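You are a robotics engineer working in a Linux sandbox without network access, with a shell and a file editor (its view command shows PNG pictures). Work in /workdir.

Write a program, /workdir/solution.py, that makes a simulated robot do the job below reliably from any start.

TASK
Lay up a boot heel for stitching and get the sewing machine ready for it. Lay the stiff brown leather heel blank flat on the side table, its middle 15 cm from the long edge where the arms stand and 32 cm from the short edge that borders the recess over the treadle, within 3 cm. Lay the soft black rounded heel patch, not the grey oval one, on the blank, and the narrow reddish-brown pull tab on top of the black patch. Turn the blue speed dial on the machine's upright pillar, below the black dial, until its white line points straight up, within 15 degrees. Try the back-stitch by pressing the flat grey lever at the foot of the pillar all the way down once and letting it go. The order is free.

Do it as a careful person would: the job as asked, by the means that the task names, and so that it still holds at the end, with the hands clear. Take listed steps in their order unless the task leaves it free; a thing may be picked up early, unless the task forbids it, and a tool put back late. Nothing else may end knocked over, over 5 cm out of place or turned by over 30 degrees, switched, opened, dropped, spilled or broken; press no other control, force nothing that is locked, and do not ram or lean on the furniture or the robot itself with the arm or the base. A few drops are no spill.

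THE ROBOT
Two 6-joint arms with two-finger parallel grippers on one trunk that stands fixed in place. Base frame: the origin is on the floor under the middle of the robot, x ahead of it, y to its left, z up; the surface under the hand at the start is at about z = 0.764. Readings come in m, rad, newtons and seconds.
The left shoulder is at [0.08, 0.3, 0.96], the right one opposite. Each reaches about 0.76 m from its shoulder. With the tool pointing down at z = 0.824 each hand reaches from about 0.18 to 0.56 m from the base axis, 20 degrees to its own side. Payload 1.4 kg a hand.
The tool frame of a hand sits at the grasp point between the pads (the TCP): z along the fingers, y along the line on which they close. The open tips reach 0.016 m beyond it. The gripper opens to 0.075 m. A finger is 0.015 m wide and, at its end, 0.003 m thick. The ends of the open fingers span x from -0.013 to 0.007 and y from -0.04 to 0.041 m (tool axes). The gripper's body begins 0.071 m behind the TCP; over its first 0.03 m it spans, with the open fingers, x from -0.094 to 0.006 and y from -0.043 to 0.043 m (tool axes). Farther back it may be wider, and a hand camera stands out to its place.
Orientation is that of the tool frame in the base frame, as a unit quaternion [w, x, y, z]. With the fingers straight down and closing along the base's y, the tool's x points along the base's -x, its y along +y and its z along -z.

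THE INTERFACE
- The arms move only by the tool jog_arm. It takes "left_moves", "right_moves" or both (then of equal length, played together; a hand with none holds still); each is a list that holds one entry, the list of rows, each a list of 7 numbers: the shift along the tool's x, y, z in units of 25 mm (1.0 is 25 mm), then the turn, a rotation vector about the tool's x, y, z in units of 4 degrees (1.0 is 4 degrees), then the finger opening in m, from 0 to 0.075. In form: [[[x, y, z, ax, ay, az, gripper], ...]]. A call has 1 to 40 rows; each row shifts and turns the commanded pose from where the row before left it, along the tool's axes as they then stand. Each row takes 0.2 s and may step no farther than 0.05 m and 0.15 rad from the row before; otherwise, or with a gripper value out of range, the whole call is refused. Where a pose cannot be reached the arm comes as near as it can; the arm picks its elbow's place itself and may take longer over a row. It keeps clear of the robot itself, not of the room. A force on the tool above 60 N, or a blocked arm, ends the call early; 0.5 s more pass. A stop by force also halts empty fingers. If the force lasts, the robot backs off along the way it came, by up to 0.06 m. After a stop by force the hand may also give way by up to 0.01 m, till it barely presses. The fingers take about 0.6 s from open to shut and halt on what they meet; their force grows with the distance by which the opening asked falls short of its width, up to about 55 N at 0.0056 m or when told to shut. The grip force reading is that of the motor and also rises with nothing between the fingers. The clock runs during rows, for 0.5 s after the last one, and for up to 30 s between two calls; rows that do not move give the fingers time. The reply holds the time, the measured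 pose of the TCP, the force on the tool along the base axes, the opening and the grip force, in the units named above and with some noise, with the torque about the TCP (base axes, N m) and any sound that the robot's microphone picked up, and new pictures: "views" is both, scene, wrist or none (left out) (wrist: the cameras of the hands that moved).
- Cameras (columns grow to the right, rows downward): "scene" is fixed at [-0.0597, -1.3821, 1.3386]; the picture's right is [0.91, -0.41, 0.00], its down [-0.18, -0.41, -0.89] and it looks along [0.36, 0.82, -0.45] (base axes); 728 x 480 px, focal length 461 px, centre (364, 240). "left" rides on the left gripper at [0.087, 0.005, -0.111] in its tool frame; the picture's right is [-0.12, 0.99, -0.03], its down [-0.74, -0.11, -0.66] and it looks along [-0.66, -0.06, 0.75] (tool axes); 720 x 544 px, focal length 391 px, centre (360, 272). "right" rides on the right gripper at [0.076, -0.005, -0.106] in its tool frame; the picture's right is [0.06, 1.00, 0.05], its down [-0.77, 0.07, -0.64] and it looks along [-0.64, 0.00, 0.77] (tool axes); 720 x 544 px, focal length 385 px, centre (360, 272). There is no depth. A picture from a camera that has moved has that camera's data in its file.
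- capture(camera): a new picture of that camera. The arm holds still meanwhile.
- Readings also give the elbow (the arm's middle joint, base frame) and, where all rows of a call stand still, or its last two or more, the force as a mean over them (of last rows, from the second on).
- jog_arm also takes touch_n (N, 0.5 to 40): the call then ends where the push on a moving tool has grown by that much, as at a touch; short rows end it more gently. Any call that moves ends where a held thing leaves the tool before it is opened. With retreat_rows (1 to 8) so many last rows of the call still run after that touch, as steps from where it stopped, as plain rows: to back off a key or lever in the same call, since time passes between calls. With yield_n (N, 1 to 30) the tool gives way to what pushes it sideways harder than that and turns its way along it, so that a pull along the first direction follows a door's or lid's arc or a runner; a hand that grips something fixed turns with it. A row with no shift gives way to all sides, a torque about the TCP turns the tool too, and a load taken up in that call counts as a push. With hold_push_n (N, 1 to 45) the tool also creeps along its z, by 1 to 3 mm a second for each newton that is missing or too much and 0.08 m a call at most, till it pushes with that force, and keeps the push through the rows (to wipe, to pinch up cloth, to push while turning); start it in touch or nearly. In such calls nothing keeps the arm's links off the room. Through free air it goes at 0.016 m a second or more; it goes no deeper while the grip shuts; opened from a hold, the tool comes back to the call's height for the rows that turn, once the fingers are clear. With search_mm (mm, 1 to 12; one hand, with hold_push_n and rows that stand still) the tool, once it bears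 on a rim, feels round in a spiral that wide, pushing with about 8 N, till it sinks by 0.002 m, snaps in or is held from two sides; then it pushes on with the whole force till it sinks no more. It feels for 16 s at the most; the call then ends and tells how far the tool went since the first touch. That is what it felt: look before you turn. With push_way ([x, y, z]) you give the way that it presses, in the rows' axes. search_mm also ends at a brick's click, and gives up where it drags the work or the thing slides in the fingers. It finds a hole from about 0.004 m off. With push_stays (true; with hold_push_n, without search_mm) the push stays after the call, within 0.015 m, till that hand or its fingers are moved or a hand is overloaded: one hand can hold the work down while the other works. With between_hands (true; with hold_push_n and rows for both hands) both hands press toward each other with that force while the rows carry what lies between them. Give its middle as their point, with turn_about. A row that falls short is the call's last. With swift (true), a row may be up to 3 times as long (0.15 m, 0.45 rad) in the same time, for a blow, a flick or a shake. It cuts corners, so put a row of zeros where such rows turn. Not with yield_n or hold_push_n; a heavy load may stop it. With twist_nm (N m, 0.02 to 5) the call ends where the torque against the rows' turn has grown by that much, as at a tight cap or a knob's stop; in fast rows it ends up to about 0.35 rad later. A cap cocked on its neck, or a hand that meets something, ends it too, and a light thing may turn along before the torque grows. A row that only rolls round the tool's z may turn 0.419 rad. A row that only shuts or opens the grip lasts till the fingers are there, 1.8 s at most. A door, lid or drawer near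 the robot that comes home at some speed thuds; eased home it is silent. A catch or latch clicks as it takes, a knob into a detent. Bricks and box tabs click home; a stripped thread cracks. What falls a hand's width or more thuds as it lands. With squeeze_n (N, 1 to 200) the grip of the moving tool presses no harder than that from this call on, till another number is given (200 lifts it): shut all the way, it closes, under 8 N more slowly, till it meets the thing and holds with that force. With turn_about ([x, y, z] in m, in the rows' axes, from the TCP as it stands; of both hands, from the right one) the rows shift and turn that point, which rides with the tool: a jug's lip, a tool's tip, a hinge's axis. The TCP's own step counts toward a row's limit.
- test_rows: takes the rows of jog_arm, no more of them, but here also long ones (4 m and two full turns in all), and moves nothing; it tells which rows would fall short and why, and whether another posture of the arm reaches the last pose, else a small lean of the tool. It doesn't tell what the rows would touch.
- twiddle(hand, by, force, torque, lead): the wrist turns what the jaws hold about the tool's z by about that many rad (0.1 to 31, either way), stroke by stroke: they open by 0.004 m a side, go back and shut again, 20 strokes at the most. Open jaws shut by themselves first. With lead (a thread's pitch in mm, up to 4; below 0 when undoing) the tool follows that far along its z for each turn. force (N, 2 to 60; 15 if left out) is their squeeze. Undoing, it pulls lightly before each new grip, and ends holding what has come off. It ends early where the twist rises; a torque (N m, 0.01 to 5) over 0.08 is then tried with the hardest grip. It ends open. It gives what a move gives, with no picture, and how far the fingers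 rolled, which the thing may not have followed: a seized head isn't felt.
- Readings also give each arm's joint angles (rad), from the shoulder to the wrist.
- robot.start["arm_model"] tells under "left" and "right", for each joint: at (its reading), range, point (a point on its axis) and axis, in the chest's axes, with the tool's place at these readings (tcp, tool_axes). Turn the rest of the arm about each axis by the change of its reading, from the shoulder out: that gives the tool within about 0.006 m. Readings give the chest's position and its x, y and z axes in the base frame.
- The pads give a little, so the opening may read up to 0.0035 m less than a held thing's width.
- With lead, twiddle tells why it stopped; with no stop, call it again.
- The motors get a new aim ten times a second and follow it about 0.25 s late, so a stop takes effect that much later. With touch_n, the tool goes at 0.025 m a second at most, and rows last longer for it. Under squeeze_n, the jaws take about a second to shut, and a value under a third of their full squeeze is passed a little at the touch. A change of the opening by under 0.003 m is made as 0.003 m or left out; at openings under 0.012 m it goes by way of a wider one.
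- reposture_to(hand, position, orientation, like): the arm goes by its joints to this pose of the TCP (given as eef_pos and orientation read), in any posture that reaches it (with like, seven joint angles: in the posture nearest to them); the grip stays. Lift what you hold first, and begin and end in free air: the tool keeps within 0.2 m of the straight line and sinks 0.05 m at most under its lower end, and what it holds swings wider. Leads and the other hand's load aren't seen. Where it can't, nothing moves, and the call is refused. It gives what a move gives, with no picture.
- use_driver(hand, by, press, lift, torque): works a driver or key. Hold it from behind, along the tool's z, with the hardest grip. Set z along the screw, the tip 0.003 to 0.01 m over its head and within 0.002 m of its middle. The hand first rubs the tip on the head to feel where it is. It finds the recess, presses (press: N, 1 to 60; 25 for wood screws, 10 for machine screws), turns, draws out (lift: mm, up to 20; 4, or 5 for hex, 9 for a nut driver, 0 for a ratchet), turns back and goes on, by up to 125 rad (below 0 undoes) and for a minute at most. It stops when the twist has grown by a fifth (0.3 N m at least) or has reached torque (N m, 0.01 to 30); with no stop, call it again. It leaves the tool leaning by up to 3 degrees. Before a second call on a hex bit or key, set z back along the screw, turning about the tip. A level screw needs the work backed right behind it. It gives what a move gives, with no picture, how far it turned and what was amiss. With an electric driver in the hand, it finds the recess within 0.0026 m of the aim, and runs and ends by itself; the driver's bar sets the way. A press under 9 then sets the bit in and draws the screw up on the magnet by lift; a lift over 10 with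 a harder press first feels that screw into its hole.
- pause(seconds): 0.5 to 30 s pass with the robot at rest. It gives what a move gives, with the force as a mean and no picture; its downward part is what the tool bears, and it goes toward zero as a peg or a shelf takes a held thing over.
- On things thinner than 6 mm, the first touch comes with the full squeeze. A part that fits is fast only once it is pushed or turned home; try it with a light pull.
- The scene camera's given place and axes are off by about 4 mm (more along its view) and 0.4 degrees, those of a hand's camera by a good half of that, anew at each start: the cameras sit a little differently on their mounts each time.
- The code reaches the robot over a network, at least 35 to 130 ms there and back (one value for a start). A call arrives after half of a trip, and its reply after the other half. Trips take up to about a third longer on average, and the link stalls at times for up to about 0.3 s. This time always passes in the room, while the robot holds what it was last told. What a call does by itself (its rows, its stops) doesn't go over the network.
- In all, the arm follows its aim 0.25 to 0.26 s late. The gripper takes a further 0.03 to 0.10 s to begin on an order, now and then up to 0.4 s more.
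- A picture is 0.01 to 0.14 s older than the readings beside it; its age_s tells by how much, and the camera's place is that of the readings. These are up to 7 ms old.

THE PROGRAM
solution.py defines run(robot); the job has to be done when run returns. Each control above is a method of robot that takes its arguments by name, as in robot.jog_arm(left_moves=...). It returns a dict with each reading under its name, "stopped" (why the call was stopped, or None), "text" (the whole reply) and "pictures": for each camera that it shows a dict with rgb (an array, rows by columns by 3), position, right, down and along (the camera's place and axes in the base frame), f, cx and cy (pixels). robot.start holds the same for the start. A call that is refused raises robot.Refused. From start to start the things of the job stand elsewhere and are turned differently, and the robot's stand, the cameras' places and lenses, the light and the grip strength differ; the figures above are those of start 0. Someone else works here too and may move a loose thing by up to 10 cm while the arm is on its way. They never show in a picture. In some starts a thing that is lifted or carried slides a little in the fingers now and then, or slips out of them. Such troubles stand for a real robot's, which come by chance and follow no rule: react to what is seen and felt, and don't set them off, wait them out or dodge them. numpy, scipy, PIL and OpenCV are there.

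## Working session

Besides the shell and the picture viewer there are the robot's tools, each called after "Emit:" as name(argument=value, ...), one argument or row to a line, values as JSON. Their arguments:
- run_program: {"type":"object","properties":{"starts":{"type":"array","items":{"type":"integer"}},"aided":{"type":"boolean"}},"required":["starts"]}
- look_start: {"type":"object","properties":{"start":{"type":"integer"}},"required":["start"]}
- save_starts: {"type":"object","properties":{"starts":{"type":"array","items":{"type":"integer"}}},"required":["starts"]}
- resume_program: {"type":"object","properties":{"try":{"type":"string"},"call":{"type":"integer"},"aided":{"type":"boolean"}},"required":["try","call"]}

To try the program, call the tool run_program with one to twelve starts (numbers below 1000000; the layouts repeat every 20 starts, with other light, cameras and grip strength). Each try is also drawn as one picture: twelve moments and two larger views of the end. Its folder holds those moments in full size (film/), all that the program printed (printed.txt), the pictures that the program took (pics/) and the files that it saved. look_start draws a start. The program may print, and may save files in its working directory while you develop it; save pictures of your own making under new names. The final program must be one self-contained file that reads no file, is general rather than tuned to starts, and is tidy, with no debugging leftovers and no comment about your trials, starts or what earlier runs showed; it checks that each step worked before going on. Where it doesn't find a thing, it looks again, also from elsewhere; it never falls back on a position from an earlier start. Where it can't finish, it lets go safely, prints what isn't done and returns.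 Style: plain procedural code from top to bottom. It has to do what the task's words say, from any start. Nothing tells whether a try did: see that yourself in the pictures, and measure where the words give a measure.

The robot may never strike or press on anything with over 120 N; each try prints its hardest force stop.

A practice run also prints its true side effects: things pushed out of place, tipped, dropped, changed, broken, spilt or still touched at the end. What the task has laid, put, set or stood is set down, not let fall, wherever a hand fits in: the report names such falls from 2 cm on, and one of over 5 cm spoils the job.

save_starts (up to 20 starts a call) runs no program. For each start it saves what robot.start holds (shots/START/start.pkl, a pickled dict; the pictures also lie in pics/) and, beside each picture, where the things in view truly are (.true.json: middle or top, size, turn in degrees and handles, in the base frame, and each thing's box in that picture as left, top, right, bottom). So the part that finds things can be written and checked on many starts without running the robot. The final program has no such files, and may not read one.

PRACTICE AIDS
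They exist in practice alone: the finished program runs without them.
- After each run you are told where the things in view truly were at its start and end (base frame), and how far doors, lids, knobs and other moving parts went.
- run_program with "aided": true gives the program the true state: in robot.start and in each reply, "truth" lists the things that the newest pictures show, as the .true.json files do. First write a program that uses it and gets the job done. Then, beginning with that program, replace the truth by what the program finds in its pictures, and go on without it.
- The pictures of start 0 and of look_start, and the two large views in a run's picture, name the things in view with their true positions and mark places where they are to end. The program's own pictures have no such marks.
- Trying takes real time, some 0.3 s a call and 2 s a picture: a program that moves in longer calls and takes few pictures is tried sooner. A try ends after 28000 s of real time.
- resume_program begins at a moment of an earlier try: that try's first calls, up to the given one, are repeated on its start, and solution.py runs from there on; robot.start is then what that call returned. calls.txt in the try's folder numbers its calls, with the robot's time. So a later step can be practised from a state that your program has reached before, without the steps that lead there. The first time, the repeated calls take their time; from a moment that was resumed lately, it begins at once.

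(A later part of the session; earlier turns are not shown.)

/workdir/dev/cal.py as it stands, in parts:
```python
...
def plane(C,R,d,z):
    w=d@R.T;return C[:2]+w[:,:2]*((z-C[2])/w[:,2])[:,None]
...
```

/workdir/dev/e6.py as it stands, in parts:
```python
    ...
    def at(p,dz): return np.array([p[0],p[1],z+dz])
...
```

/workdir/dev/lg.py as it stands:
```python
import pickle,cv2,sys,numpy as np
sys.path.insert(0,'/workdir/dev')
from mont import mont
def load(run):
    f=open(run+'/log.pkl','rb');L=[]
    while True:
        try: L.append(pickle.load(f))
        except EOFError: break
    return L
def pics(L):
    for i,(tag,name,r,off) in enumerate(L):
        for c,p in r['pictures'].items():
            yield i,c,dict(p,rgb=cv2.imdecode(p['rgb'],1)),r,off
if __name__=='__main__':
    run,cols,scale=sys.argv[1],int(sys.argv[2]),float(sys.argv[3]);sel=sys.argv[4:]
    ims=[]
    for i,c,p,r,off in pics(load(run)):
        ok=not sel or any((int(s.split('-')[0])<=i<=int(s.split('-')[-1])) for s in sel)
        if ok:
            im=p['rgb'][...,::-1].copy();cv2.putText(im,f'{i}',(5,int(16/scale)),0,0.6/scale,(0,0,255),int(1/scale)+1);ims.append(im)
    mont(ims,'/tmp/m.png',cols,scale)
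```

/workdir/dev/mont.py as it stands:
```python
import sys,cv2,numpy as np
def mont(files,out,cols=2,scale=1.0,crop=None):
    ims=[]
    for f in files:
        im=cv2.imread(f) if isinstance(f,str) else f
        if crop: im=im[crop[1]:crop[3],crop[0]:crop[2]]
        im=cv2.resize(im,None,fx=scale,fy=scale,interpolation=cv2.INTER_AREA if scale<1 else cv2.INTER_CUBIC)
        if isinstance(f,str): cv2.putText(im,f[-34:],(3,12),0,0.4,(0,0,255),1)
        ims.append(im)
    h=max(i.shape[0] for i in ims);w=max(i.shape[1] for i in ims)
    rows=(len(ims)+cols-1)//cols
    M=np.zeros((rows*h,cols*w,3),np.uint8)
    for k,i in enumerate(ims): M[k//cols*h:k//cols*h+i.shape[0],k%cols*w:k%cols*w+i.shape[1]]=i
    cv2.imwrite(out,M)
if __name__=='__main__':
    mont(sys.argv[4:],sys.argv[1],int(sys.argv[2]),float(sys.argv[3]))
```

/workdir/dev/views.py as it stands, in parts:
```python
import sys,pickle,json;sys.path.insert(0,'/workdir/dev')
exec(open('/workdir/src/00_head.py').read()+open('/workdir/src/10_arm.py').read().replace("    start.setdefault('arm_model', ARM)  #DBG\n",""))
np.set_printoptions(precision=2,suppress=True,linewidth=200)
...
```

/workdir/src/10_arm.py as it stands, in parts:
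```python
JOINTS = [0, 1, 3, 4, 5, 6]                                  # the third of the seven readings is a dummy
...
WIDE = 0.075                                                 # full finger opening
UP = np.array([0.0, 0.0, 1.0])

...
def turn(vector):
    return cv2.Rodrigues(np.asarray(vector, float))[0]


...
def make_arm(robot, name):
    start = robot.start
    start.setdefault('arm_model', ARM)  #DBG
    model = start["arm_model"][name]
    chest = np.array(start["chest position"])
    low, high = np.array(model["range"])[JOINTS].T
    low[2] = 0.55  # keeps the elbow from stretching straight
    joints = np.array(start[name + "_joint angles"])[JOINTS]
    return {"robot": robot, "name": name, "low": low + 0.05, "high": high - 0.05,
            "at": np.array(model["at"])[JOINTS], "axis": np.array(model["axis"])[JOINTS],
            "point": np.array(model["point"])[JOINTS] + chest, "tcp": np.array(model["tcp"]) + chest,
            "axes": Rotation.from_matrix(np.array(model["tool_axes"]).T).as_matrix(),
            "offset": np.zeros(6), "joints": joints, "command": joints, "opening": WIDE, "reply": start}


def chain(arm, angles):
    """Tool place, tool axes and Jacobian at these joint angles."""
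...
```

View /tmp/m.png

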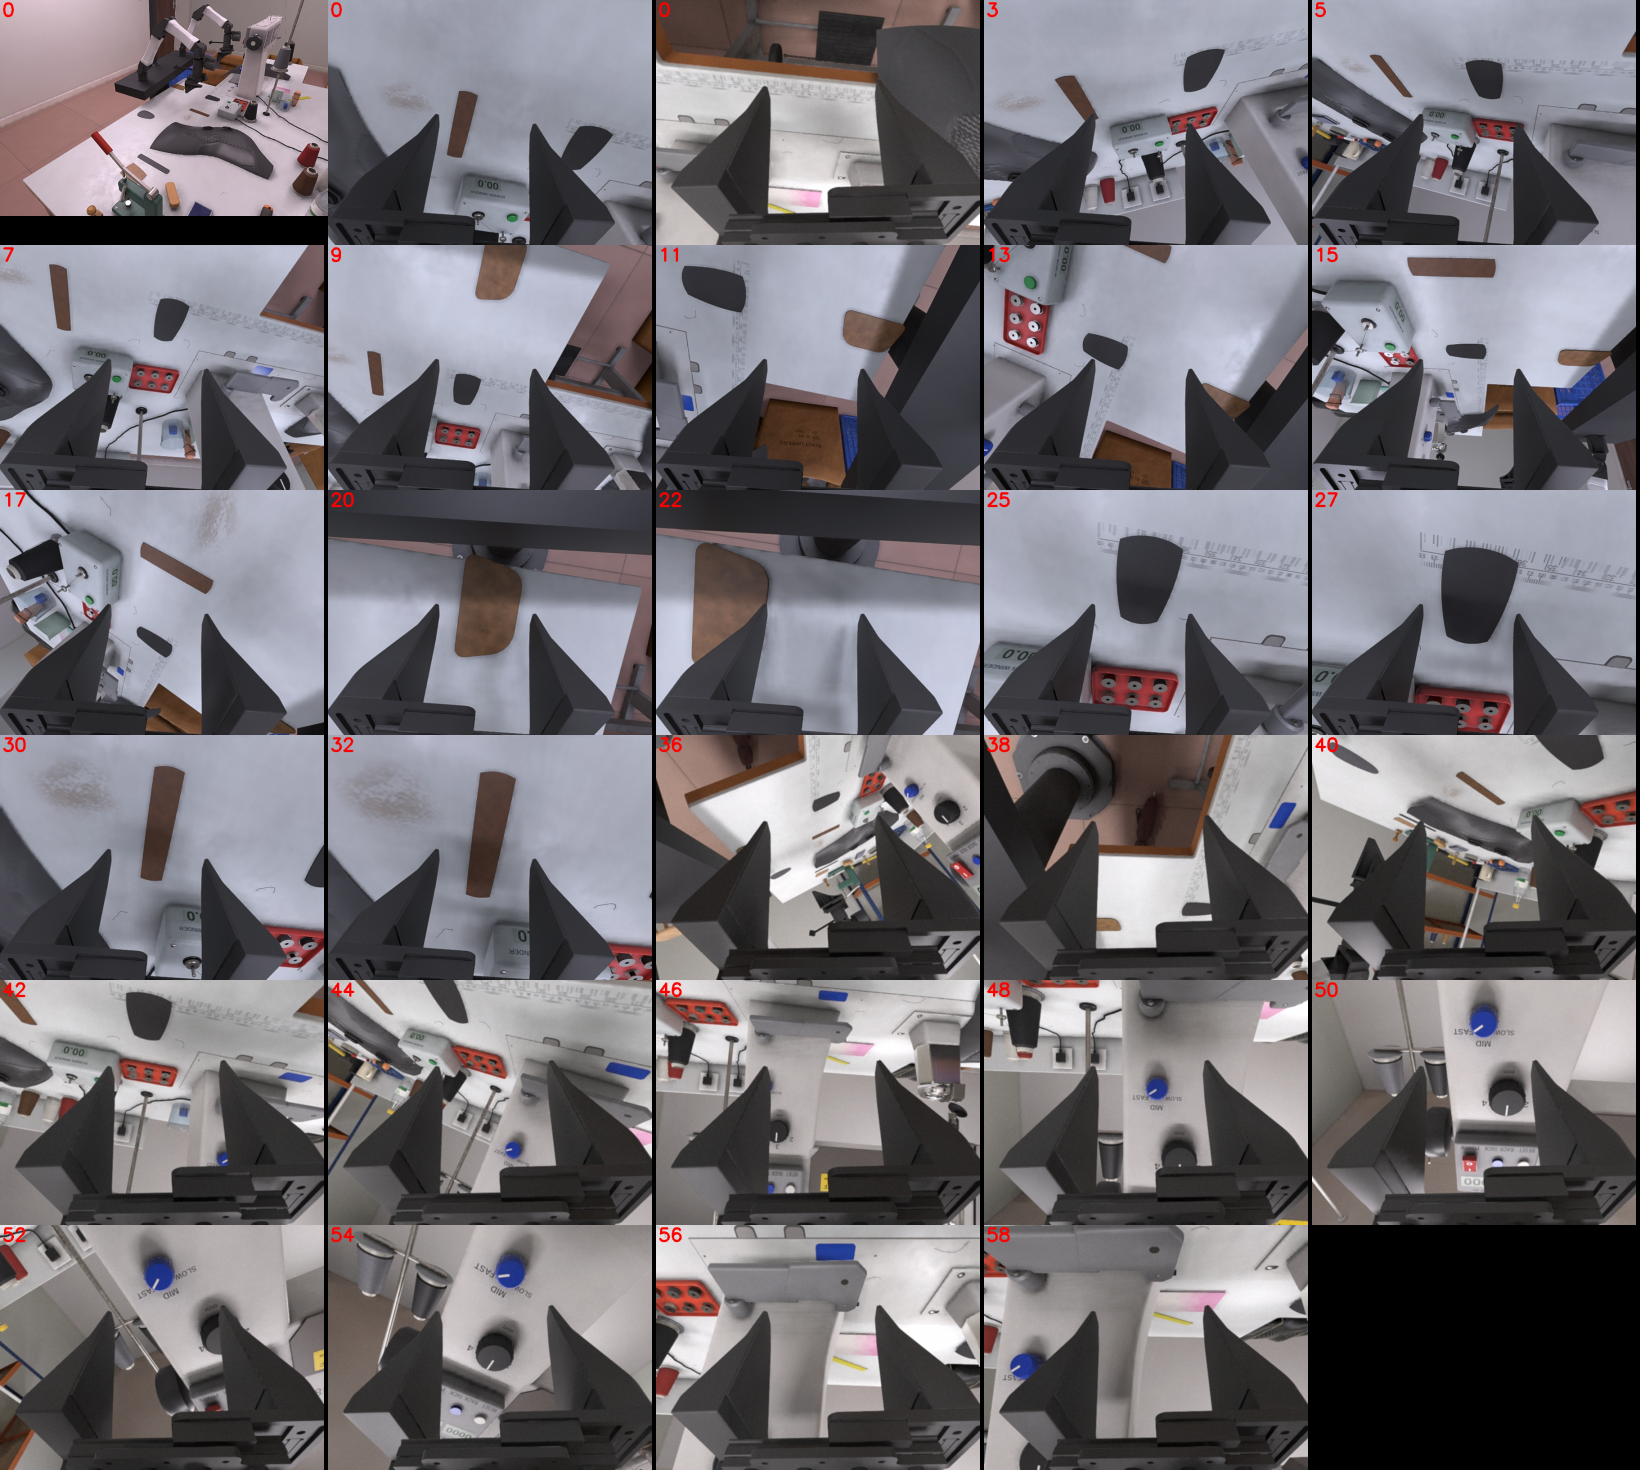

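```bash
cd /workdir && python3 dev/lg.py runs/009_start116 6 0.38 && cp /tmp/m.png /tmp/m1.png && python3 dev/lg.py runs/009_start119 6 0.38
```

```text
(no output)
```

View /tmp/m1.png

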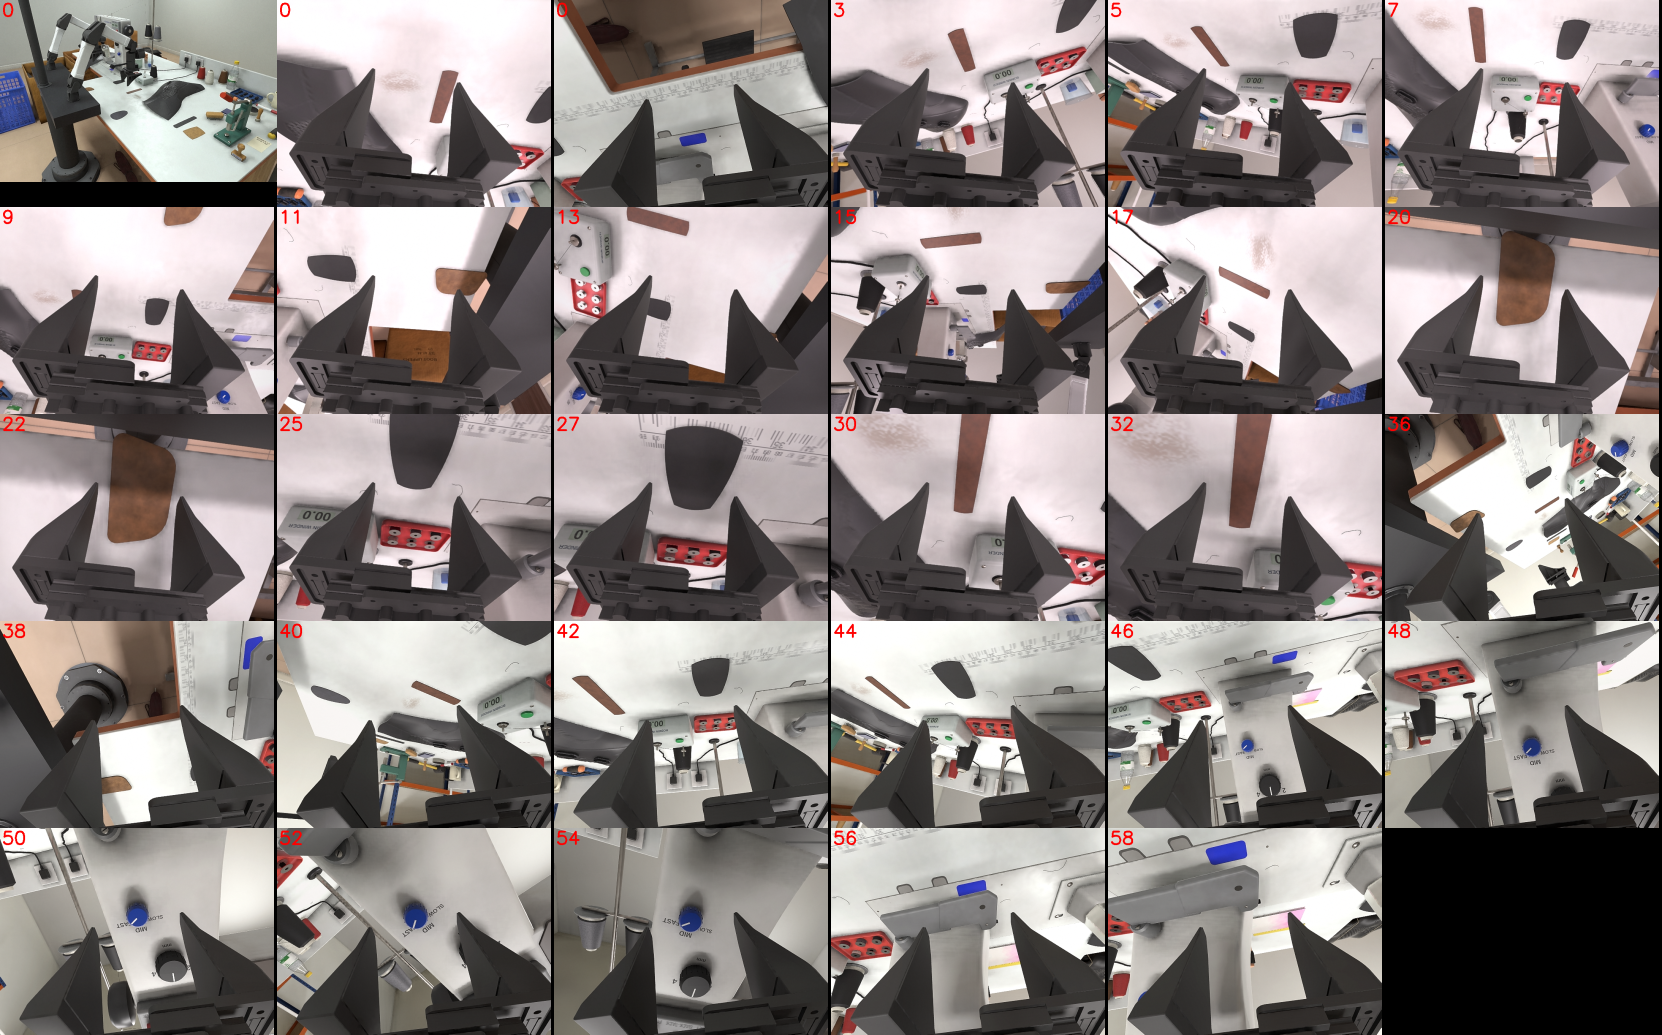

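View /tmp/m.png

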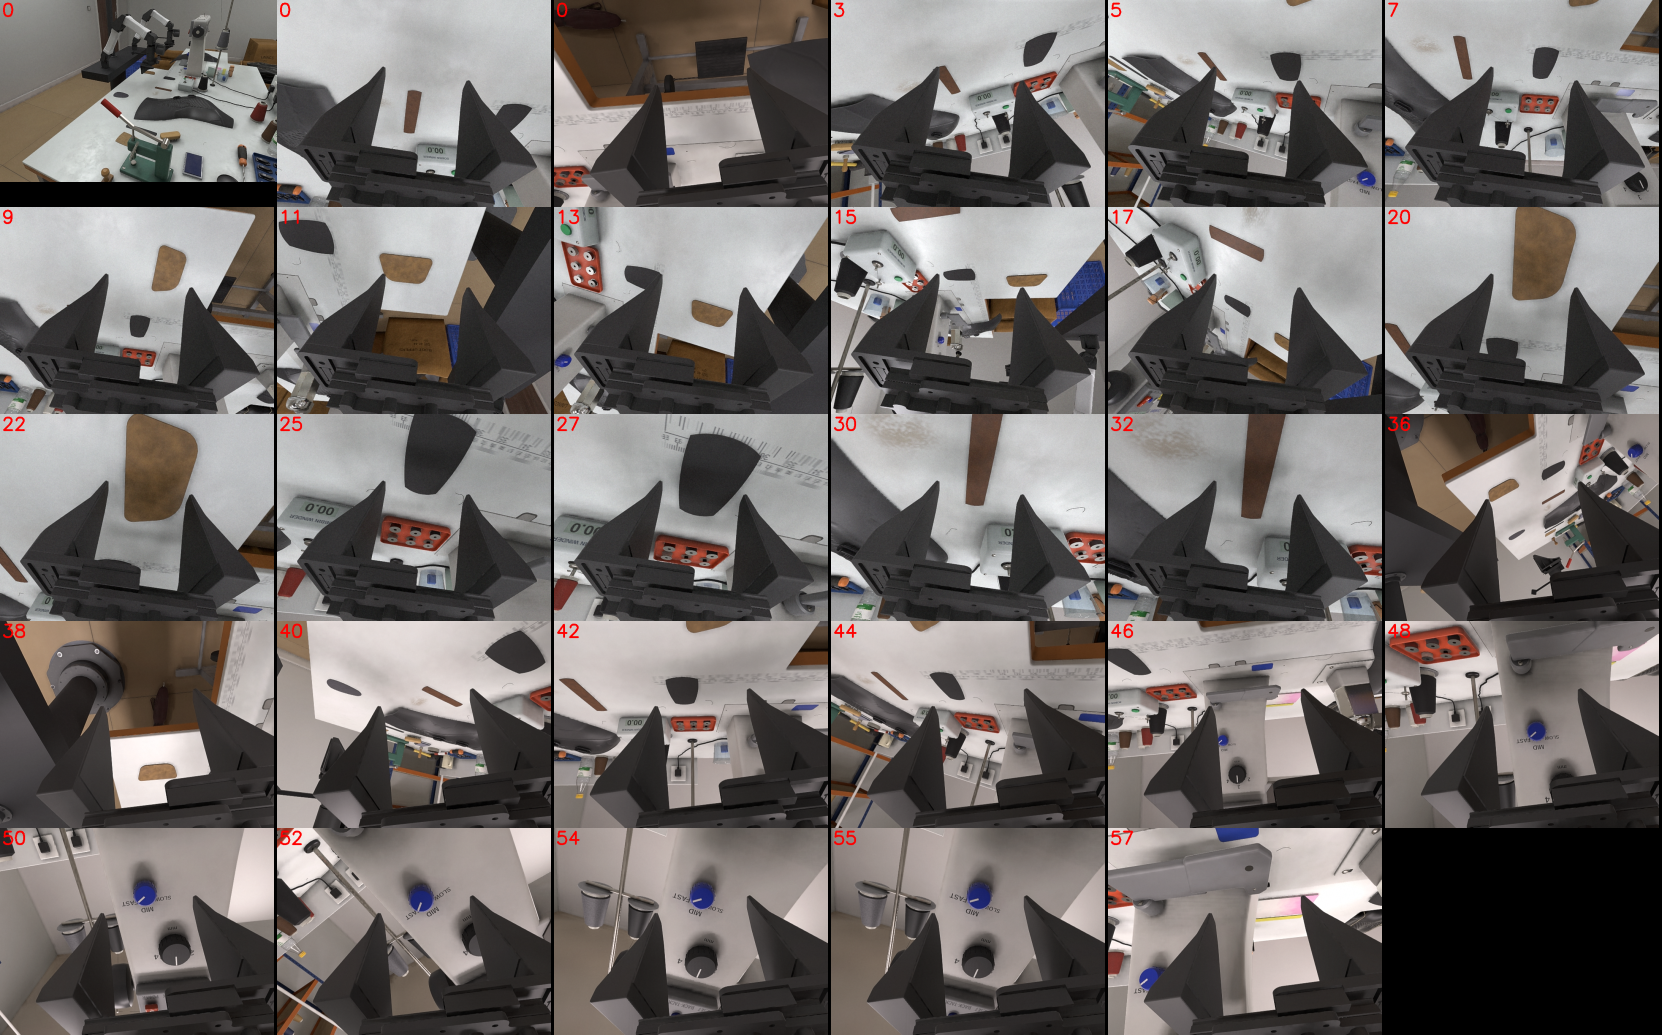

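```bash
cd /workdir && cat > dev/ds.py <<'E'
# offline access to logged runs with the program's own functions
import sys,glob,os,pickle
sys.path.insert(0,'/workdir/dev')
import lg
for f in ['00_head','10_arm','20_see']:
    if os.path.exists(f'/workdir/src/{f}.py'): exec(compile(open(f'/workdir/src/{f}.py').read(),f,'exec'))
np.set_printoptions(precision=2,suppress=True,linewidth=200)
def say(*a): 
    if os.environ.get('V'): print(*a)
def note(*a): pass
class Rb: pass
RUNS=sorted(glob.glob('/workdir/runs/009_*'))
def load(run):
    L=lg.load(run);rb=Rb();rb.start=L[0][2]
    arms={n:make_arm(rb,n) for n in ('left','right')};T={};V=[]
    for i,(tag,name,r,off) in enumerate(L):
        for t in r.get('truth') or []: T[t['name']]=t
        for c,p in r['pictures'].items():
            if c=='scene': continue
            V.append(dict(i=i,tag=tag,name=c,pic=dict(p,rgb=cv2.imdecode(p['rgb'],1)),joints=np.array(r[c+'_joint angles'])[JOINTS],T=dict(T),r=r))
    return arms,V
def tr(T,name): return next(t for n,t in T.items() if name in n)
E
cat > /tmp/a.py <<'E'
exec(open('/workdir/dev/ds.py').read())
import json
for run in RUNS:
    arms,V=load(run);T=[v for v in V if v['tag']=='survey' and v['name']=='right'][-1]['T']
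    if run==RUNS[0]:
        for n in ('blank','black heel','pull tab','grey toe','speed dial','reverse'): print(tr(V[-1]['T'],n))
        print({k:v for k,v in V[3]['pic'].items() if k!='rgb'})
    out=[]
    for tag,n in (('hover blank','blank'),('hover black heel','black heel'),('hover pull tab','pull tab')):
        v=[v for v in V if v['tag']==tag][0];p=v['pic'];im=p['rgb'].astype(float)
        lum=im.mean(2);w=im[lum>np.percentile(lum,70)].mean(0)
        d=np.array([p['right'],p['down'],p['along']])@(np.array(tr(v['T'],n)['centre'])-p['position']);u=(d[:2]/d[2]*p['f']+[p['cx'],p['cy']]).astype(int)
        win=im[u[1]-20:u[1]+20,u[0]-30:u[0]+30].reshape(-1,3);win=win[np.argsort(win.sum(1))[:800]];c=np.median(win,0)/w
        out.append(f'{c} red={(c[0]-c[2])/(c[0]+c[2]):.2f}')
    print(run[-3:],w.round(),*out,tr(T,'blank')['size'])
E
python3 /tmp/a.py
```

```text
Traceback (most recent call last):
  File "/tmp/a.py", line 4, in <module>
    arms,V=load(run);T=[v for v in V if v['tag']=='survey' and v['name']=='right'][-1]['T']
           ~~~~^^^^^
  File "<string>", line 15, in load
  File "10_arm", line 29, in make_arm
NameError: name 'ARM' is not defined
```

```bash
cd /workdir && sed -i 's/^class Rb: pass/class Rb: pass\nARM=None/' dev/ds.py && python3 /tmp/a.py
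```

```text
{'name': 'flat heel counter blank', 'centre': [0.418, -0.077, 0.769], 'size': [0.115, 0.065, 0.004], 'yaw': 6.0, 'tilt': 0, 'foot_top_z': [0.767, 0.771]}
{'name': 'black heel patch', 'centre': [0.541, 0.011, 0.768], 'corners': [[0.586, -0.006, 0.768], [0.581, 0.037, 0.768], [0.494, 0.036, 0.768], [0.501, -0.023, 0.768]], 'top_z': 0.768, 'own_corners': [[0.494, 0.036, 0.768], [0.501, -0.023, 0.768], [0.586, -0.006, 0.768], [0.581, 0.037, 0.768]], 'lies_open': 1.0}
{'name': 'brown pull tab', 'centre': [0.572, -0.197, 0.768], 'corners': [[0.635, -0.204, 0.768], [0.633, -0.177, 0.768], [0.508, -0.19, 0.768], [0.511, -0.217, 0.768]], 'top_z': 0.768, 'own_corners': [[0.508, -0.19, 0.768], [0.511, -0.217, 0.768], [0.635, -0.204, 0.768], [0.633, -0.177, 0.768]], 'lies_open': 1.0}
{'name': 'grey toe patch', 'centre': [0.355, -0.43, 0.768], 'corners': [[0.404, -0.438, 0.768], [0.392, -0.4, 0.768], [0.306, -0.405, 0.768], [0.319, -0.471, 0.768]], 'top_z': 0.768, 'own_corners': [[0.306, -0.405, 0.768], [0.319, -0.471, 0.768], [0.401, -0.444, 0.768], [0.392, -0.4, 0.768]], 'lies_open': 1.0}
{'name': 'speed dial', 'centre': [0.624, 0.196, 0.942], 'handles': [[0.621, 0.195, 0.942]], 'moves': 'turns', 'axis': [0.99, 0.1, 0.0], 'pivot': [0.634, 0.197, 0.942], 'now': 55.0, 'shut_open': [-60.0, 60.0]}
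{'name': 'reverse lever', 'centre': [0.584, 0.248, 0.844], 'handles': [[0.565, 0.319, 0.849]], 'moves': 'turns', 'axis': [-0.99, -0.1, 0.0], 'pivot': [0.615, 0.185, 0.845], 'now': -0.0, 'shut_open': [0.0, 14.0]}
{'position': array([ 0.27, -0.01,  0.97]), 'right': array([ 0.35,  0.93, -0.14]), 'down': array([ 0.44, -0.03,  0.9 ]), 'along': array([ 0.83, -0.37, -0.42]), 'f': 414.3, 'cx': 360.0, 'cy': 272.0, 'age_s': 0.022}
101 [172. 170. 180.] [0.43 0.33 0.25] red=0.27 [0.25 0.24 0.25] red=-0.00 [0.42 0.29 0.26] red=0.25 [0.115, 0.065, 0.004]
103 [224. 212. 207.] [0.46 0.36 0.26] red=0.28 [0.22 0.22 0.22] red=0.01 [0.4  0.28 0.24] red=0.25 [0.115, 0.065, 0.004]
104 [180. 184. 166.] [0.47 0.35 0.24] red=0.33 [0.23 0.22 0.22] red=0.03 [0.43 0.3  0.23] red=0.30 [0.115, 0.065, 0.004]
108 [210. 206. 203.] [0.56 0.44 0.32] red=0.26 [0.23 0.22 0.22] red=0.02 [0.36 0.25 0.18] red=0.34 [0.115, 0.065, 0.004]
112 [189. 192. 179.] [0.49 0.39 0.28] red=0.27 [0.22 0.21 0.22] red=0.01 [0.35 0.25 0.21] red=0.25 [0.115, 0.065, 0.004]
113 [169. 172. 187.] [0.56 0.42 0.31] red=0.28 [0.22 0.21 0.22] red=0.00 [0.37 0.26 0.2 ] red=0.29 [0.115, 0.065, 0.004]
115 [209. 226. 238.] [0.52 0.41 0.29] red=0.28 [0.22 0.22 0.23] red=-0.02 [0.44 0.32 0.26] red=0.26 [0.115, 0.065, 0.004]
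116 [238. 224. 227.] [0.47 0.34 0.24] red=0.31 [0.25 0.24 0.24] red=0.01 [0.42 0.29 0.26] red=0.24 [0.115, 0.065, 0.004]
117 [199. 185. 184.] [0.48 0.38 0.26] red=0.30 [0.24 0.23 0.23] red=0.00 [0.41 0.29 0.22] red=0.29 [0.115, 0.065, 0.004]
119 [206. 207. 207.] [0.48 0.37 0.25] red=0.32 [0.2  0.19 0.19] red=0.02 [0.35 0.26 0.2 ] red=0.27 [0.115, 0.065, 0.004]
```

```bash
cd /workdir && cat > src/20_see.py <<'E'


# ---------------------------------------------------------------- pictures

def make_view(arm, picture):
    """A picture with the table's white scaled to 1, and the readings it was taken at."""
    rgb = cv2.GaussianBlur(np.asarray(picture["rgb"], np.float32), (0, 0), 1.0) + 1
    light = rgb.mean(2)
    rgb /= rgb[light >= np.percentile(light, 75)].mean(0)
    axes = Rotation.from_matrix(np.stack([picture[key] for key in ("right", "down", "along")], 1)).as_matrix()
    place, tool_axes, _ = chain(arm, arm["joints"])
    return {"arm": arm, "joints": arm["joints"], "rgb": rgb, "f": picture["f"],
            "centre": np.array([picture["cx"], picture["cy"]]) - 0.5,
            "mount": tool_axes.T @ (picture["position"] - place), "mount axes": tool_axes.T @ axes}


def camera(view):
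    """Place and axes of the camera, with the arm's known errors taken out."""
    arm = view["arm"]
    place, axes, _ = chain(arm, view["joints"] + arm["offset"])
    return place + axes @ (view["mount"] + arm["mount shift"]), axes @ view["mount axes"]


def rays(view, pixels):
    """The camera's place and the directions in which it sees these pixels."""
    place, axes = camera(view)
    return place, np.c_[(pixels - view["centre"]) / view["f"], np.ones(len(pixels))] @ axes.T


def on_level(view, pixels, height):
    """x and y where these pixels meet a level plane."""
    place, ways = rays(view, pixels)
    return place[:2] + ways[:, :2] * (height - place[2]) / np.minimum(ways[:, 2:], -0.05)


def project(view, points):
    place, axes = camera(view)
    seen = (points - place) @ axes
    return seen[..., :2] / np.maximum(seen[..., 2:], 1e-4) * view["f"] + view["centre"]


def dark_outlines(view):
    """Sub-pixel outlines of the dark, convex shapes that are wholly surrounded by something light."""
    blue = view["rgb"][..., 2]
    ground = ndimage.grey_closing(blue, size=(180, 180))
    outlines = []
    for line in cv2.findContours(np.uint8(blue < 0.65 * ground), cv2.RETR_LIST, cv2.CHAIN_APPROX_NONE)[0]:
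        area, line = -cv2.contourArea(line, oriented=True), line[:, 0]
        inside = line.min() > 1 and (line.max(0) < np.array(blue.shape[::-1]) - 2).all()
        if not inside or area < max(500, 0.92 * cv2.contourArea(cv2.convexHull(line))):
            continue
        line = ndimage.gaussian_filter1d(line.astype(float), 2, axis=0, mode="wrap")
        across = (np.roll(line, -2, 0) - np.roll(line, 2, 0)) @ [[0, 1], [-1, 0]]
        across /= np.linalg.norm(across, axis=1, keepdims=True)
        steps = np.linspace(-4, 4, 33)
        profile = ndimage.map_coordinates(blue, (line + steps[:, None, None] * across).T[::-1], order=1)
        rise = np.maximum(np.gradient(profile, axis=1), 1e-4) ** 2
        shift = ndimage.gaussian_filter1d(rise @ steps / rise.sum(1), 2, mode="wrap")
        outlines.append((line + shift[:, None] * across)[::2])
    return outlines
E
sed -i 's/"offset": np.zeros(6), "joints"/"offset": np.zeros(6), "mount shift": np.zeros(3),\n            "joints"/' src/10_arm.py
cat >> dev/ds.py <<'E'
def views(arms,V,name,tags):
    out=[]
    for v in V:
        if v['name']==name and v['tag'].startswith(tags):
            arms[name]['joints']=v['joints'];w=make_view(arms[name],v['pic']);w.update(T=v['T'],tag=v['tag'],i=v['i'],raw=v['pic']['rgb']);out.append(w)
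    return out
E
cat > /tmp/a.py <<'E'
exec(open('/workdir/dev/ds.py').read())
from mont import mont
ims=[]
for run in RUNS:
    arms,V=load(run)
    for n in ('right','left'):
        W=views(arms,V,n,('start','survey'))
        m=np.max([w['rgb'].mean(2) for w in W],0)
        ims.append(cv2.cvtColor(np.uint8(np.clip(m*200,0,255)),cv2.COLOR_GRAY2BGR))
mont(ims,'/tmp/m.png',5,0.4)
E
python3 /tmp/a.py
```

```text
(no output)
```

View /tmp/m.png

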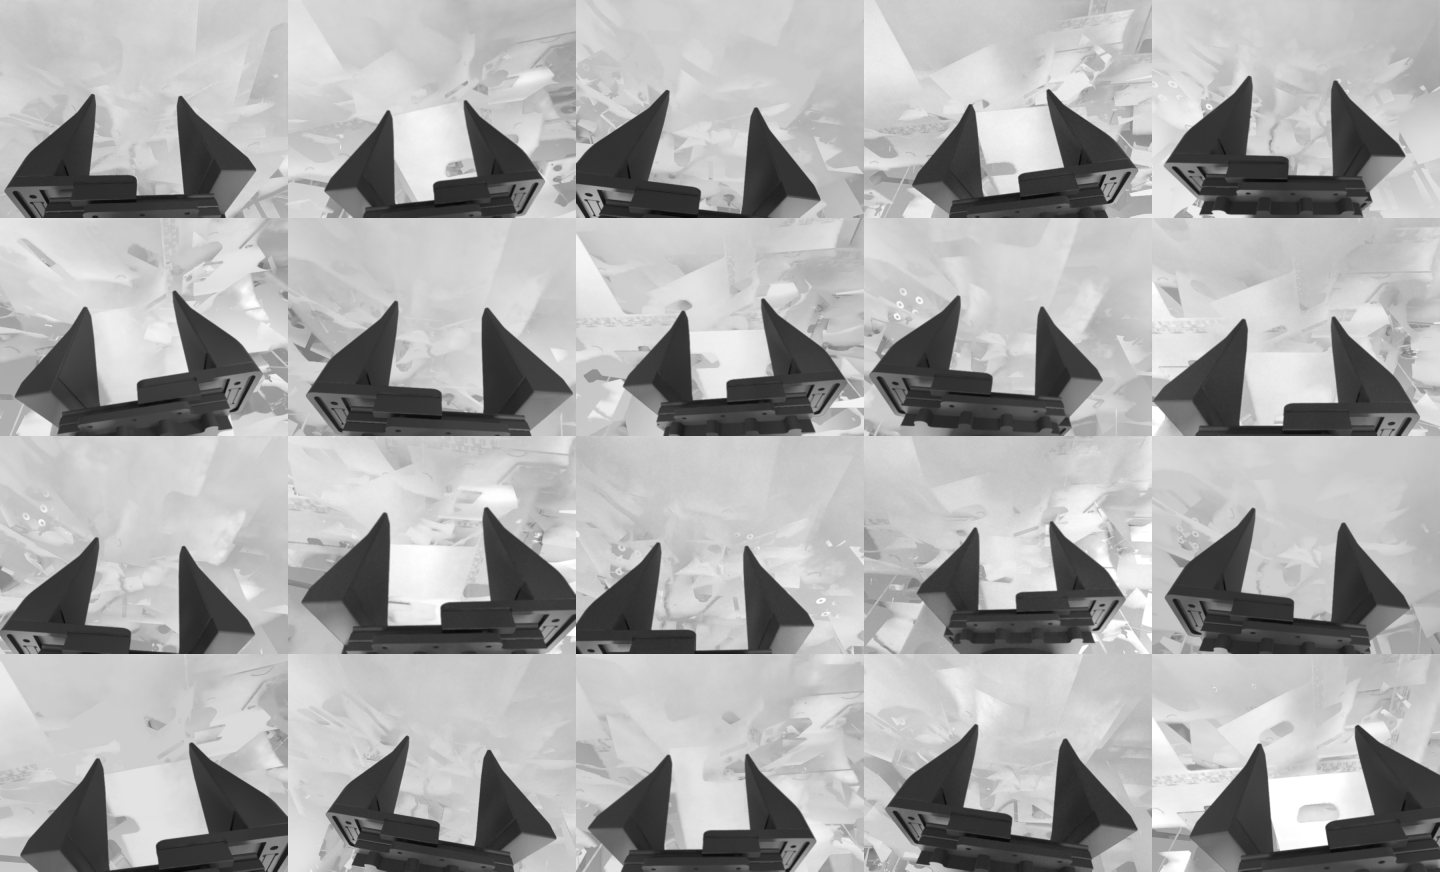

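```bash
cd /workdir && cat > /tmp/a.py <<'E'
exec(open('/workdir/dev/ds.py').read())
from mont import mont
ims=[];D=[]
for run in RUNS:
    arms,V=load(run)
    for n in ('right','left'):
        W=views(arms,V,n,('start','survey'));w=W[1]
        m=np.max([w['rgb'].mean(2) for w in W],0)
        lab,_=ndimage.label(m<0.6);k=np.argmax(np.bincount(lab.ravel())[1:])+1;mask=lab==k
        px=np.argwhere(mask)[:,::-1].astype(float)
        C=np.mean([w['mount'] for w in W],0);R=w['mount axes']
        d=np.c_[(px-w['centre'])/w['f'],np.ones(len(px))]@R.T
        P=C+d*((0.016-C[2])/np.maximum(d[:,2:],0.01))
        o=[]
        for s in (-1,1):
            Q=P[(abs(P[:,1]-s*0.039)<0.015)&(abs(P[:,0])<0.025)];Q=Q[Q[:,0]>Q[:,0].max()-0.002];o.append(Q.mean(0))
        o=np.array(o)*1000;D.append([o[:,0].mean(),o[:,1].mean(),o[1,1]-o[0,1],o[1,0]-o[0,0]])
        print(run[-3:],n,'mount',C*1000,'sd',np.std([w['mount'] for w in W],0)*1000,np.array(D[-1]))
print(np.mean(D,0),np.std(D,0))
E
python3 /tmp/a.py
```

```text
101 right mount [  79.83   -6.7  -109.6 ] sd [0.2  0.3  0.27] [ 4.24 -1.97 77.58 -0.08]
101 left mount [  84.82    8.93 -108.  ] sd [0.21 0.14 0.27] [ 0.63 -2.31 79.15  0.39]
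103 right mount [  85.56  -11.99 -106.77] sd [0.37 0.17 0.19] [ 2.33 -1.14 80.56 -0.57]
103 left mount [  80.27   10.05 -104.91] sd [0.34 0.29 0.23] [ 0.16 -1.   79.27  0.31]
104 right mount [  78.54   -5.48 -106.93] sd [0.29 0.23 0.22] [ 4.37 -1.95 80.17 -0.2 ]
104 left mount [  75.99   13.35 -107.25] sd [0.32 0.15 0.2 ] [ 0.94 -0.92 78.39  0.11]
108 right mount [  77.21  -11.45 -106.76] sd [0.26 0.19 0.25] [ 4.3   0.62 80.94 -0.47]
108 left mount [  82.47   13.52 -108.88] sd [0.15 0.22 0.25] [ 3.08 -0.1  81.03 -0.14]
112 right mount [  80.02   -5.07 -109.53] sd [0.16 0.17 0.3 ] [ 6.15  0.32 76.53 -0.28]
112 left mount [  78.09   11.18 -106.28] sd [0.25 0.33 0.18] [ 3.82 -0.8  78.72  0.12]
113 right mount [  87.46   -5.37 -109.24] sd [0.32 0.24 0.24] [ 3.78 -0.84 81.07  0.05]
113 left mount [  76.18    5.31 -106.32] sd [0.26 0.37 0.26] [ 2.83  2.34 79.93 -0.22]
115 right mount [  87.12   -3.65 -110.78] sd [0.42 0.14 0.15] [ 1.25 -3.55 78.17 -0.28]
115 left mount [  81.59    9.11 -110.04] sd [0.21 0.26 0.32] [ 3.59  0.64 77.55 -0.12]
116 right mount [  85.43  -12.56 -108.05] sd [0.25 0.27 0.2 ] [ 6.81  1.81 77.93  0.34]
116 left mount [  74.56    7.39 -105.22] sd [0.18 0.2  0.27] [ 1.46 -0.57 79.2  -0.42]
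117 right mount [  84.47  -12.77 -107.46] sd [0.29 0.21 0.2 ] [ 4.6   0.32 81.54 -0.3 ]
117 left mount [  83.22   12.16 -106.48] sd [0.24 0.17 0.18] [ 5.63  0.94 78.97 -0.18]
119 right mount [  81.28  -11.21 -106.16] sd [0.24 0.35 0.3 ] [ 6.76  0.4  81.36 -0.21]
119 left mount [  77.11    3.31 -108.98] sd [0.32 0.26 0.17] [ 6.89  1.19 79.87 -0.23]
[ 3.68 -0.33 79.4  -0.12] [2.06 1.42 1.4  0.26]
```

```bash
cd /workdir && cat >> src/20_see.py <<'E'


def find_fingers(arm, views):
    """Mask what never turns light in the arm's pictures, and correct the camera's place by the fingertips."""
    labels = ndimage.label(np.max([view["rgb"].mean(2) for view in views], 0) < 0.6)[0]
    hand = labels == 1 + np.argmax(np.bincount(labels.ravel())[1:])
    arm["hand mask"] = cv2.dilate(np.maximum.accumulate(np.uint8(hand)), np.ones((9, 9))) > 0
    view = views[0]
    mount = np.mean([view["mount"] for view in views], 0)
    pixels = np.argwhere(hand)[:, ::-1]
    ways = np.c_[(pixels - view["centre"]) / view["f"], np.ones(len(pixels))] @ view["mount axes"].T
    points = mount + ways * (FINGERTIP[2] - mount[2]) / np.maximum(ways[:, 2:], 0.01)
    tips = []
    for side in (-1, 1):
        near = points[np.linalg.norm(points - FINGERTIP * [1, side, 1], axis=1) < 0.015]
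        if len(near):
            tips.append(near[near[:, 0] > near[:, 0].max() - 0.002].mean(0))
    if len(tips) == 2 and abs(tips[1][0] - tips[0][0]) < 0.0015:
        scale = 2 * FINGERTIP[1] / (tips[1][1] - tips[0][1])
        arm["mount shift"] = FINGERTIP * [1, 0, 1] + (mount - np.mean(tips, 0)) * scale - mount


def flat_shapes(views, height):
    """Outlines of piece-sized things on the table, grouped by the thing they belong to."""
    groups = []
    for view in views:
        for line in dark_outlines(view):
            middle, sides, _ = cv2.minAreaRect(np.float32(on_level(view, line, height)))
            red, _, blue = view["rgb"][tuple(np.int32(line.mean(0))[::-1])]
            if not (0.07 < max(sides) < 0.17 and min(sides) < 0.1 and 0.4 < blue / red < 1.2
                    and middle[0] < 0.65 and -0.62 < middle[1] < 0.25):
                continue
            kind = (blue / red < 0.75, min(sides) < 0.33 * max(sides))
            group = next((group for group in groups if group["kind"] == kind
                          and np.linalg.norm(group["middle"] - middle) < 0.07), None)
            if group is None:
                groups.append({"kind": kind, "middle": np.array(middle), "seen": [(view, line)]})
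            else:
                group["seen"].append((view, line))
    return [group["seen"] for group in groups if len(group["seen"]) > 1]


def disagreement(seen, height):
    """For each sighting of one thing, by how many mm its outline differs from the others' all round."""
    angles = np.linspace(0, 2 * np.pi, 24, endpoint=False)
    extents = np.array([(on_level(view, line, height + 0.002) @ [np.cos(angles), np.sin(angles)]).max(0)
                        for view, line in seen])
    return (extents - extents.mean(0)) * 1000
E
python3 - <<'E'
import re
s=open('/workdir/src/10_arm.py').read()
s=s.replace('UP = np.array','FINGERTIP = np.array([0.0037, 0.0397, 0.016])                # an open finger\'s end in the tool frame\nUP = np.array')
open('/workdir/src/10_arm.py','w').write(s)
E
cat > /tmp/a.py <<'E'
exec(open('/workdir/dev/ds.py').read())
REF={}
def bluepix(w):
    r=w['rgb'];m=(r[...,2]>1.8*r[...,0])&(r[...,2]>0.25)
    lab,n=ndimage.label(ndimage.binary_closing(m,np.ones((7,7))));d=np.array(tr(TT,'speed dial')['centre']);p=project(w,d)
    best=None
    for k in range(1,n+1):
        px=np.argwhere(lab==k)[:,::-1]
        if len(px)<150: continue
        (c,rad)=cv2.minEnclosingCircle(px.astype(np.float32))
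        if len(px)>0.8*np.pi*rad**2 and np.linalg.norm(c-p)<60: best=px.mean(0)
    return best
for run in RUNS:
    arms,V=load(run);W={};TT=V[-1]['T']
    for n in arms:
        W[n]=views(arms,V,n,('start','survey'));find_fingers(arms[n],W[n])
    T0=W['right'][-1]['T'];z=tr(T0,'blank')['foot_top_z'][0]
    allv=views(arms,V,'right',('start','survey','hover black','hover pull'))+views(arms,V,'left',('start','survey','dial','lever'))
    G=flat_shapes(allv,z)
    mid=lambda s:np.mean([cv2.minAreaRect(np.float32(on_level(v,l,z)))[0] for v,l in s],0)
    if run[-3:] in('113','108'): G=[[x for x in s if x[0]['arm']['name']=='right' or mid(s)[0]>0.4] for s in G];G=[s for s in G if len(s)>1]
    B=[(w,bluepix(w)) for w in allv];B=[b for b in B if b[1] is not None]
    d=np.array(tr(TT,'speed dial')['centre'])
    def F(x):
        arms['right']['offset']=x[:6];arms['left']['offset']=x[6:12]
        return np.concatenate([disagreement(s,z).ravel()*0.5 for s in G]+[x[:12]*30]+[(project(w,d+x[12:])-p)*0.7 for w,p in B]+[x[12:]*1000])
    o=least_squares(F,np.zeros(15),loss='soft_l1',x_scale=0.01);F(o.x);REF[run]=o.x[:12]
    print(run[-3:],np.degrees(o.x[:12]),o.x[12:]*1000,[(len(s),round(disagreement(s,z).std(),1)) for s in G],len(B),np.std([project(w,d+o.x[12:])-p for w,p in B]).round(1))
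pickle.dump(REF,open('/workdir/dev/ref.pkl','wb'))
print(np.degrees(np.array(list(REF.values())).reshape(-1,6).std(0)))
E
time python3 /tmp/a.py | sed 's/np.float64//g'
```

```text
101 [ 0.93  1.08 -2.29 -1.91 -0.31  4.53 -2.19  0.57 -0.5  -0.64 -1.45 -1.  ] [ 2.39 15.16 -5.87] [(8, (1.9)), (10, (2.6)), (6, (2.0))] 6 1.8
103 [ 0.02  0.2  -0.23  0.34 -1.1   0.32 -0.62  0.12  0.33  0.38  0.01  0.93] [ 0.09  4.83 -3.31] [(14, (1.9)), (10, (1.3)), (2, (2.8))] 5 2.0
104 [-2.04 -0.04 -0.1   2.2  -1.01 -0.28  2.1  -0.86  1.09 -2.98  2.07  2.03] [  0.1  -12.67  -3.07] [(9, (1.2)), (7, (1.3)), (2, (0.8))] 6 1.8
108 [ 0.33  0.21 -0.77  1.39  1.14 -0.8   0.04 -0.61  1.09 -1.07 -0.34  2.83] [-0.44 -2.24 -2.27] [(9, (1.4)), (13, (1.6)), (2, (0.7))] 5 1.5
112 [ 0.28 -0.16  0.09  1.8   1.61  0.45 -0.46 -0.25  1.35 -0.81 -1.52 -0.29] [-4.54 -1.18 -3.99] [(14, (1.5)), (8, (1.4)), (3, (1.3))] 6 1.3
113 [-1.35 -0.23  0.21  0.7  -0.1  -3.05  0.81 -0.67  0.95 -4.43 -2.46  1.4 ] [ -0.16 -15.56  -4.52] [(9, (1.2)), (11, (1.1))] 3 0.5
115 [ 1.25 -0.16 -0.64 -0.6   1.18  2.12 -2.57  1.63 -1.24  3.57 -0.06  0.97] [-0.95 16.83  2.22] [(8, (1.4)), (11, (1.6)), (2, (1.0)), (2, (1.7))] 5 2.6
116 [-0.38  0.12 -0.07  0.77 -0.86  3.85 -0.19  0.27 -0.24  0.97  0.51 -1.37] [-0.76  3.08  0.83] [(9, (1.2)), (10, (1.0))] 7 2.2
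117 [ 2.77 -0.42 -0.38 -3.11  1.29 -0.16 -2.15  0.44 -0.68  2.73  1.42  0.14] [-1.17 22.14  1.93] [(10, (1.6)), (8, (1.4)), (4, (1.1))] 5 1.8
119 [-1.82  0.7  -0.83  2.99 -2.6   2.28 -0.42 -0.45  0.85 -0.74 -2.05  2.9 ] [-1.49 -3.89 -2.36] [(6, (2.2)), (12, (1.8)), (4, (1.6))] 7 2.3
[1.41 0.59 0.87 2.08 1.36 1.83]
real	0m26.513s
user	0m28.449s
sys	0m0.387s
```

```bash
cd /workdir && cat > /tmp/b.py <<'E'
exec(open('/workdir/dev/ds.py').read())
D=[]
for run in RUNS:
    arms,V=load(run);W={};TT=V[-1]['T']
    for n in arms:
        W[n]=views(arms,V,n,('start','survey'));find_fingers(arms[n],W[n])
    T0=W['right'][-1]['T'];z=tr(T0,'blank')['foot_top_z'][0]
    allv=views(arms,V,'right',('start','survey','hover black','hover pull'))
    L=lg.load(run)
    for w in allv:
        i=w['i'];w['dir']=np.clip((w['joints']-np.array(L[max(i-2,0)][2]['right_joint angles'])[JOINTS])/0.02,-1,1)
    G=flat_shapes(allv,z)
    for w in allv: del w['rgb'],w['raw']
    arms['right']['robot']=None
    D.append((run,arms['right'],G,z,T0))
pickle.dump(D,open('/tmp/D.pkl','wb'))
E
python3 /tmp/b.py; cat > /tmp/c.py <<'E'
exec(open('/workdir/dev/ds.py').read())
D=pickle.load(open('/tmp/D.pkl','rb'))
X={}
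def rays(view,pixels):
    arm=view['arm']
    if 'tau' not in view:
        p,R,J=chain(arm,view['joints']);c=R@[-0.02,0,-0.11];view['tau']=-(J[2]+np.cross(J[3:].T,c)[:,2])
    tau=view['tau']
    q=view['joints']+X['j']+X['g']*tau/[1,.3,.3,.05,.05,.02]+X['s']*np.tanh(tau/0.003)+X['b']*view['dir']+X['gain']*(view['joints']-arm['at'])
    p,R,_=chain(arm,q);C=p+R@(view['mount']+arm['mount shift']+X['t'][:3]*.1);A=R@turn(X['t'][3:]*.2)@view['mount axes']
    B=turn(np.r_[X['base'],0]);C=B@(C-[.06,-.3,.9])+[.06,-.3,.9];A=B@A
    u=(pixels-view['centre'])/view['f'];u=u*(1+X['k'][0]+3*X['k'][1]*(u*u).sum(1,keepdims=True))
    return C,np.c_[u,np.ones(len(u))]@A.T
N=dict(j=6,g=6,s=6,b=6,gain=6,t=6,k=2,base=2)
for keys in (['j'],['j','t'],['j','k'],['j','base'],['j','g'],['j','s'],['j','b'],['j','gain']):
    res=[];xs=[]
    for run,arm,G,z,T in D:
        G=[[(v,l[::3]) for v,l in s] for s in G]
        def F(x):
            i=0
            for k in N: X[k]=np.zeros(N[k])
            for k in keys: X[k]=x[i:i+N[k]];i+=N[k]
            return np.concatenate([disagreement(s,z).ravel() for s in G]+[x*100])
        n=sum(N[k] for k in keys);o=least_squares(F,np.zeros(n),x_scale=0.01,max_nfev=6);res.append(F(o.x)[:-n].std());xs.append(np.degrees(o.x))
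    print(keys,np.array(res),np.mean(res).round(2));print('   mean',np.mean(xs,0),'\n   sd  ',np.std(xs,0))
E
time python3 /tmp/c.py
```

```text
['j'] [1.43 1.11 1.23 1.47 1.07 1.18 1.35 0.97 1.56 1.5 ] 1.29
   mean [-0.06 -0.13 -0.16  0.16 -0.1   1.17] 
   sd   [0.33 0.32 0.54 1.82 1.3  2.22]
['j', 't'] [1.14 0.82 0.72 0.86 0.8  0.86 0.7  0.72 0.95 0.98] 0.85
   mean [-0.01  0.2  -0.12 -0.01 -0.04  1.14  0.31  0.03 -1.28  0.3  -0.87  0.22] 
   sd   [0.24 0.24 0.49 1.79 1.33 2.12 0.71 0.42 0.62 0.8  0.74 0.43]
['j', 'k'] [1.43 0.89 0.98 1.35 0.9  1.01 1.24 0.86 1.47 1.41] 1.16
   mean [-0.03 -0.15 -0.16  0.15 -0.1   1.09  0.28 -0.08] 
   sd   [0.29 0.3  0.59 1.81 1.32 2.23 0.4  0.12]
['j', 'base'] [1.27 1.05 0.84 0.98 1.02 1.17 1.16 0.97 1.23 1.39] 1.11
   mean [ 0.04  0.53  0.12 -0.34 -0.04  1.08  0.13 -0.64] 
   sd   [0.34 0.44 0.4  1.96 1.31 2.2  0.26 0.41]
['j', 'g'] [0.85 0.78 0.66 0.83 0.77 0.67 0.77 0.73 0.81 0.92] 0.78
   mean [-0.04 -1.42  0.82  0.02 -0.07  1.08  0.    0.79 -0.42  0.28  0.34  0.34] 
   sd   [0.27 0.62 0.59 1.92 1.33 2.25 0.   0.3  0.76 0.21 0.17 0.23]
['j', 's'] [1.38 0.94 1.08 1.41 0.9  0.86 1.14 0.78 1.47 1.02] 1.1
   mean [-0.07 -0.04 -0.11  0.24 -0.1   1.22  0.   -0.04 -0.11  0.07  0.06 -0.04] 
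   sd   [0.3  0.16 0.26 1.74 1.35 2.3  0.   0.16 0.26 0.11 0.06 0.19]
['j', 'b'] [1.09 0.88 0.63 1.17 0.84 0.89 0.74 0.78 0.96 1.22] 0.92
   mean [-0.06  0.24 -0.68  0.67 -0.09  1.02 -0.12  0.04  0.04 -0.05 -0.09  0.06] 
   sd   [0.3  0.28 0.5  1.71 1.3  2.23 0.02 0.04 0.12 0.1  0.05 0.17]
['j', 'gain'] [0.83 0.73 0.5  0.76 0.75 0.7  0.85 0.62 0.85 0.83] 0.74
   mean [-0.06 -0.36 -0.05  0.54 -0.08  1.15  0.02  0.38 -0.15 -0.64 -0.34 -0.01] 
   sd   [0.26 0.2  0.64 1.73 1.34 2.24 0.22 0.35 0.44 0.46 0.3  0.12]
real	0m14.403s
user	0m14.552s
sys	0m0.048s
```

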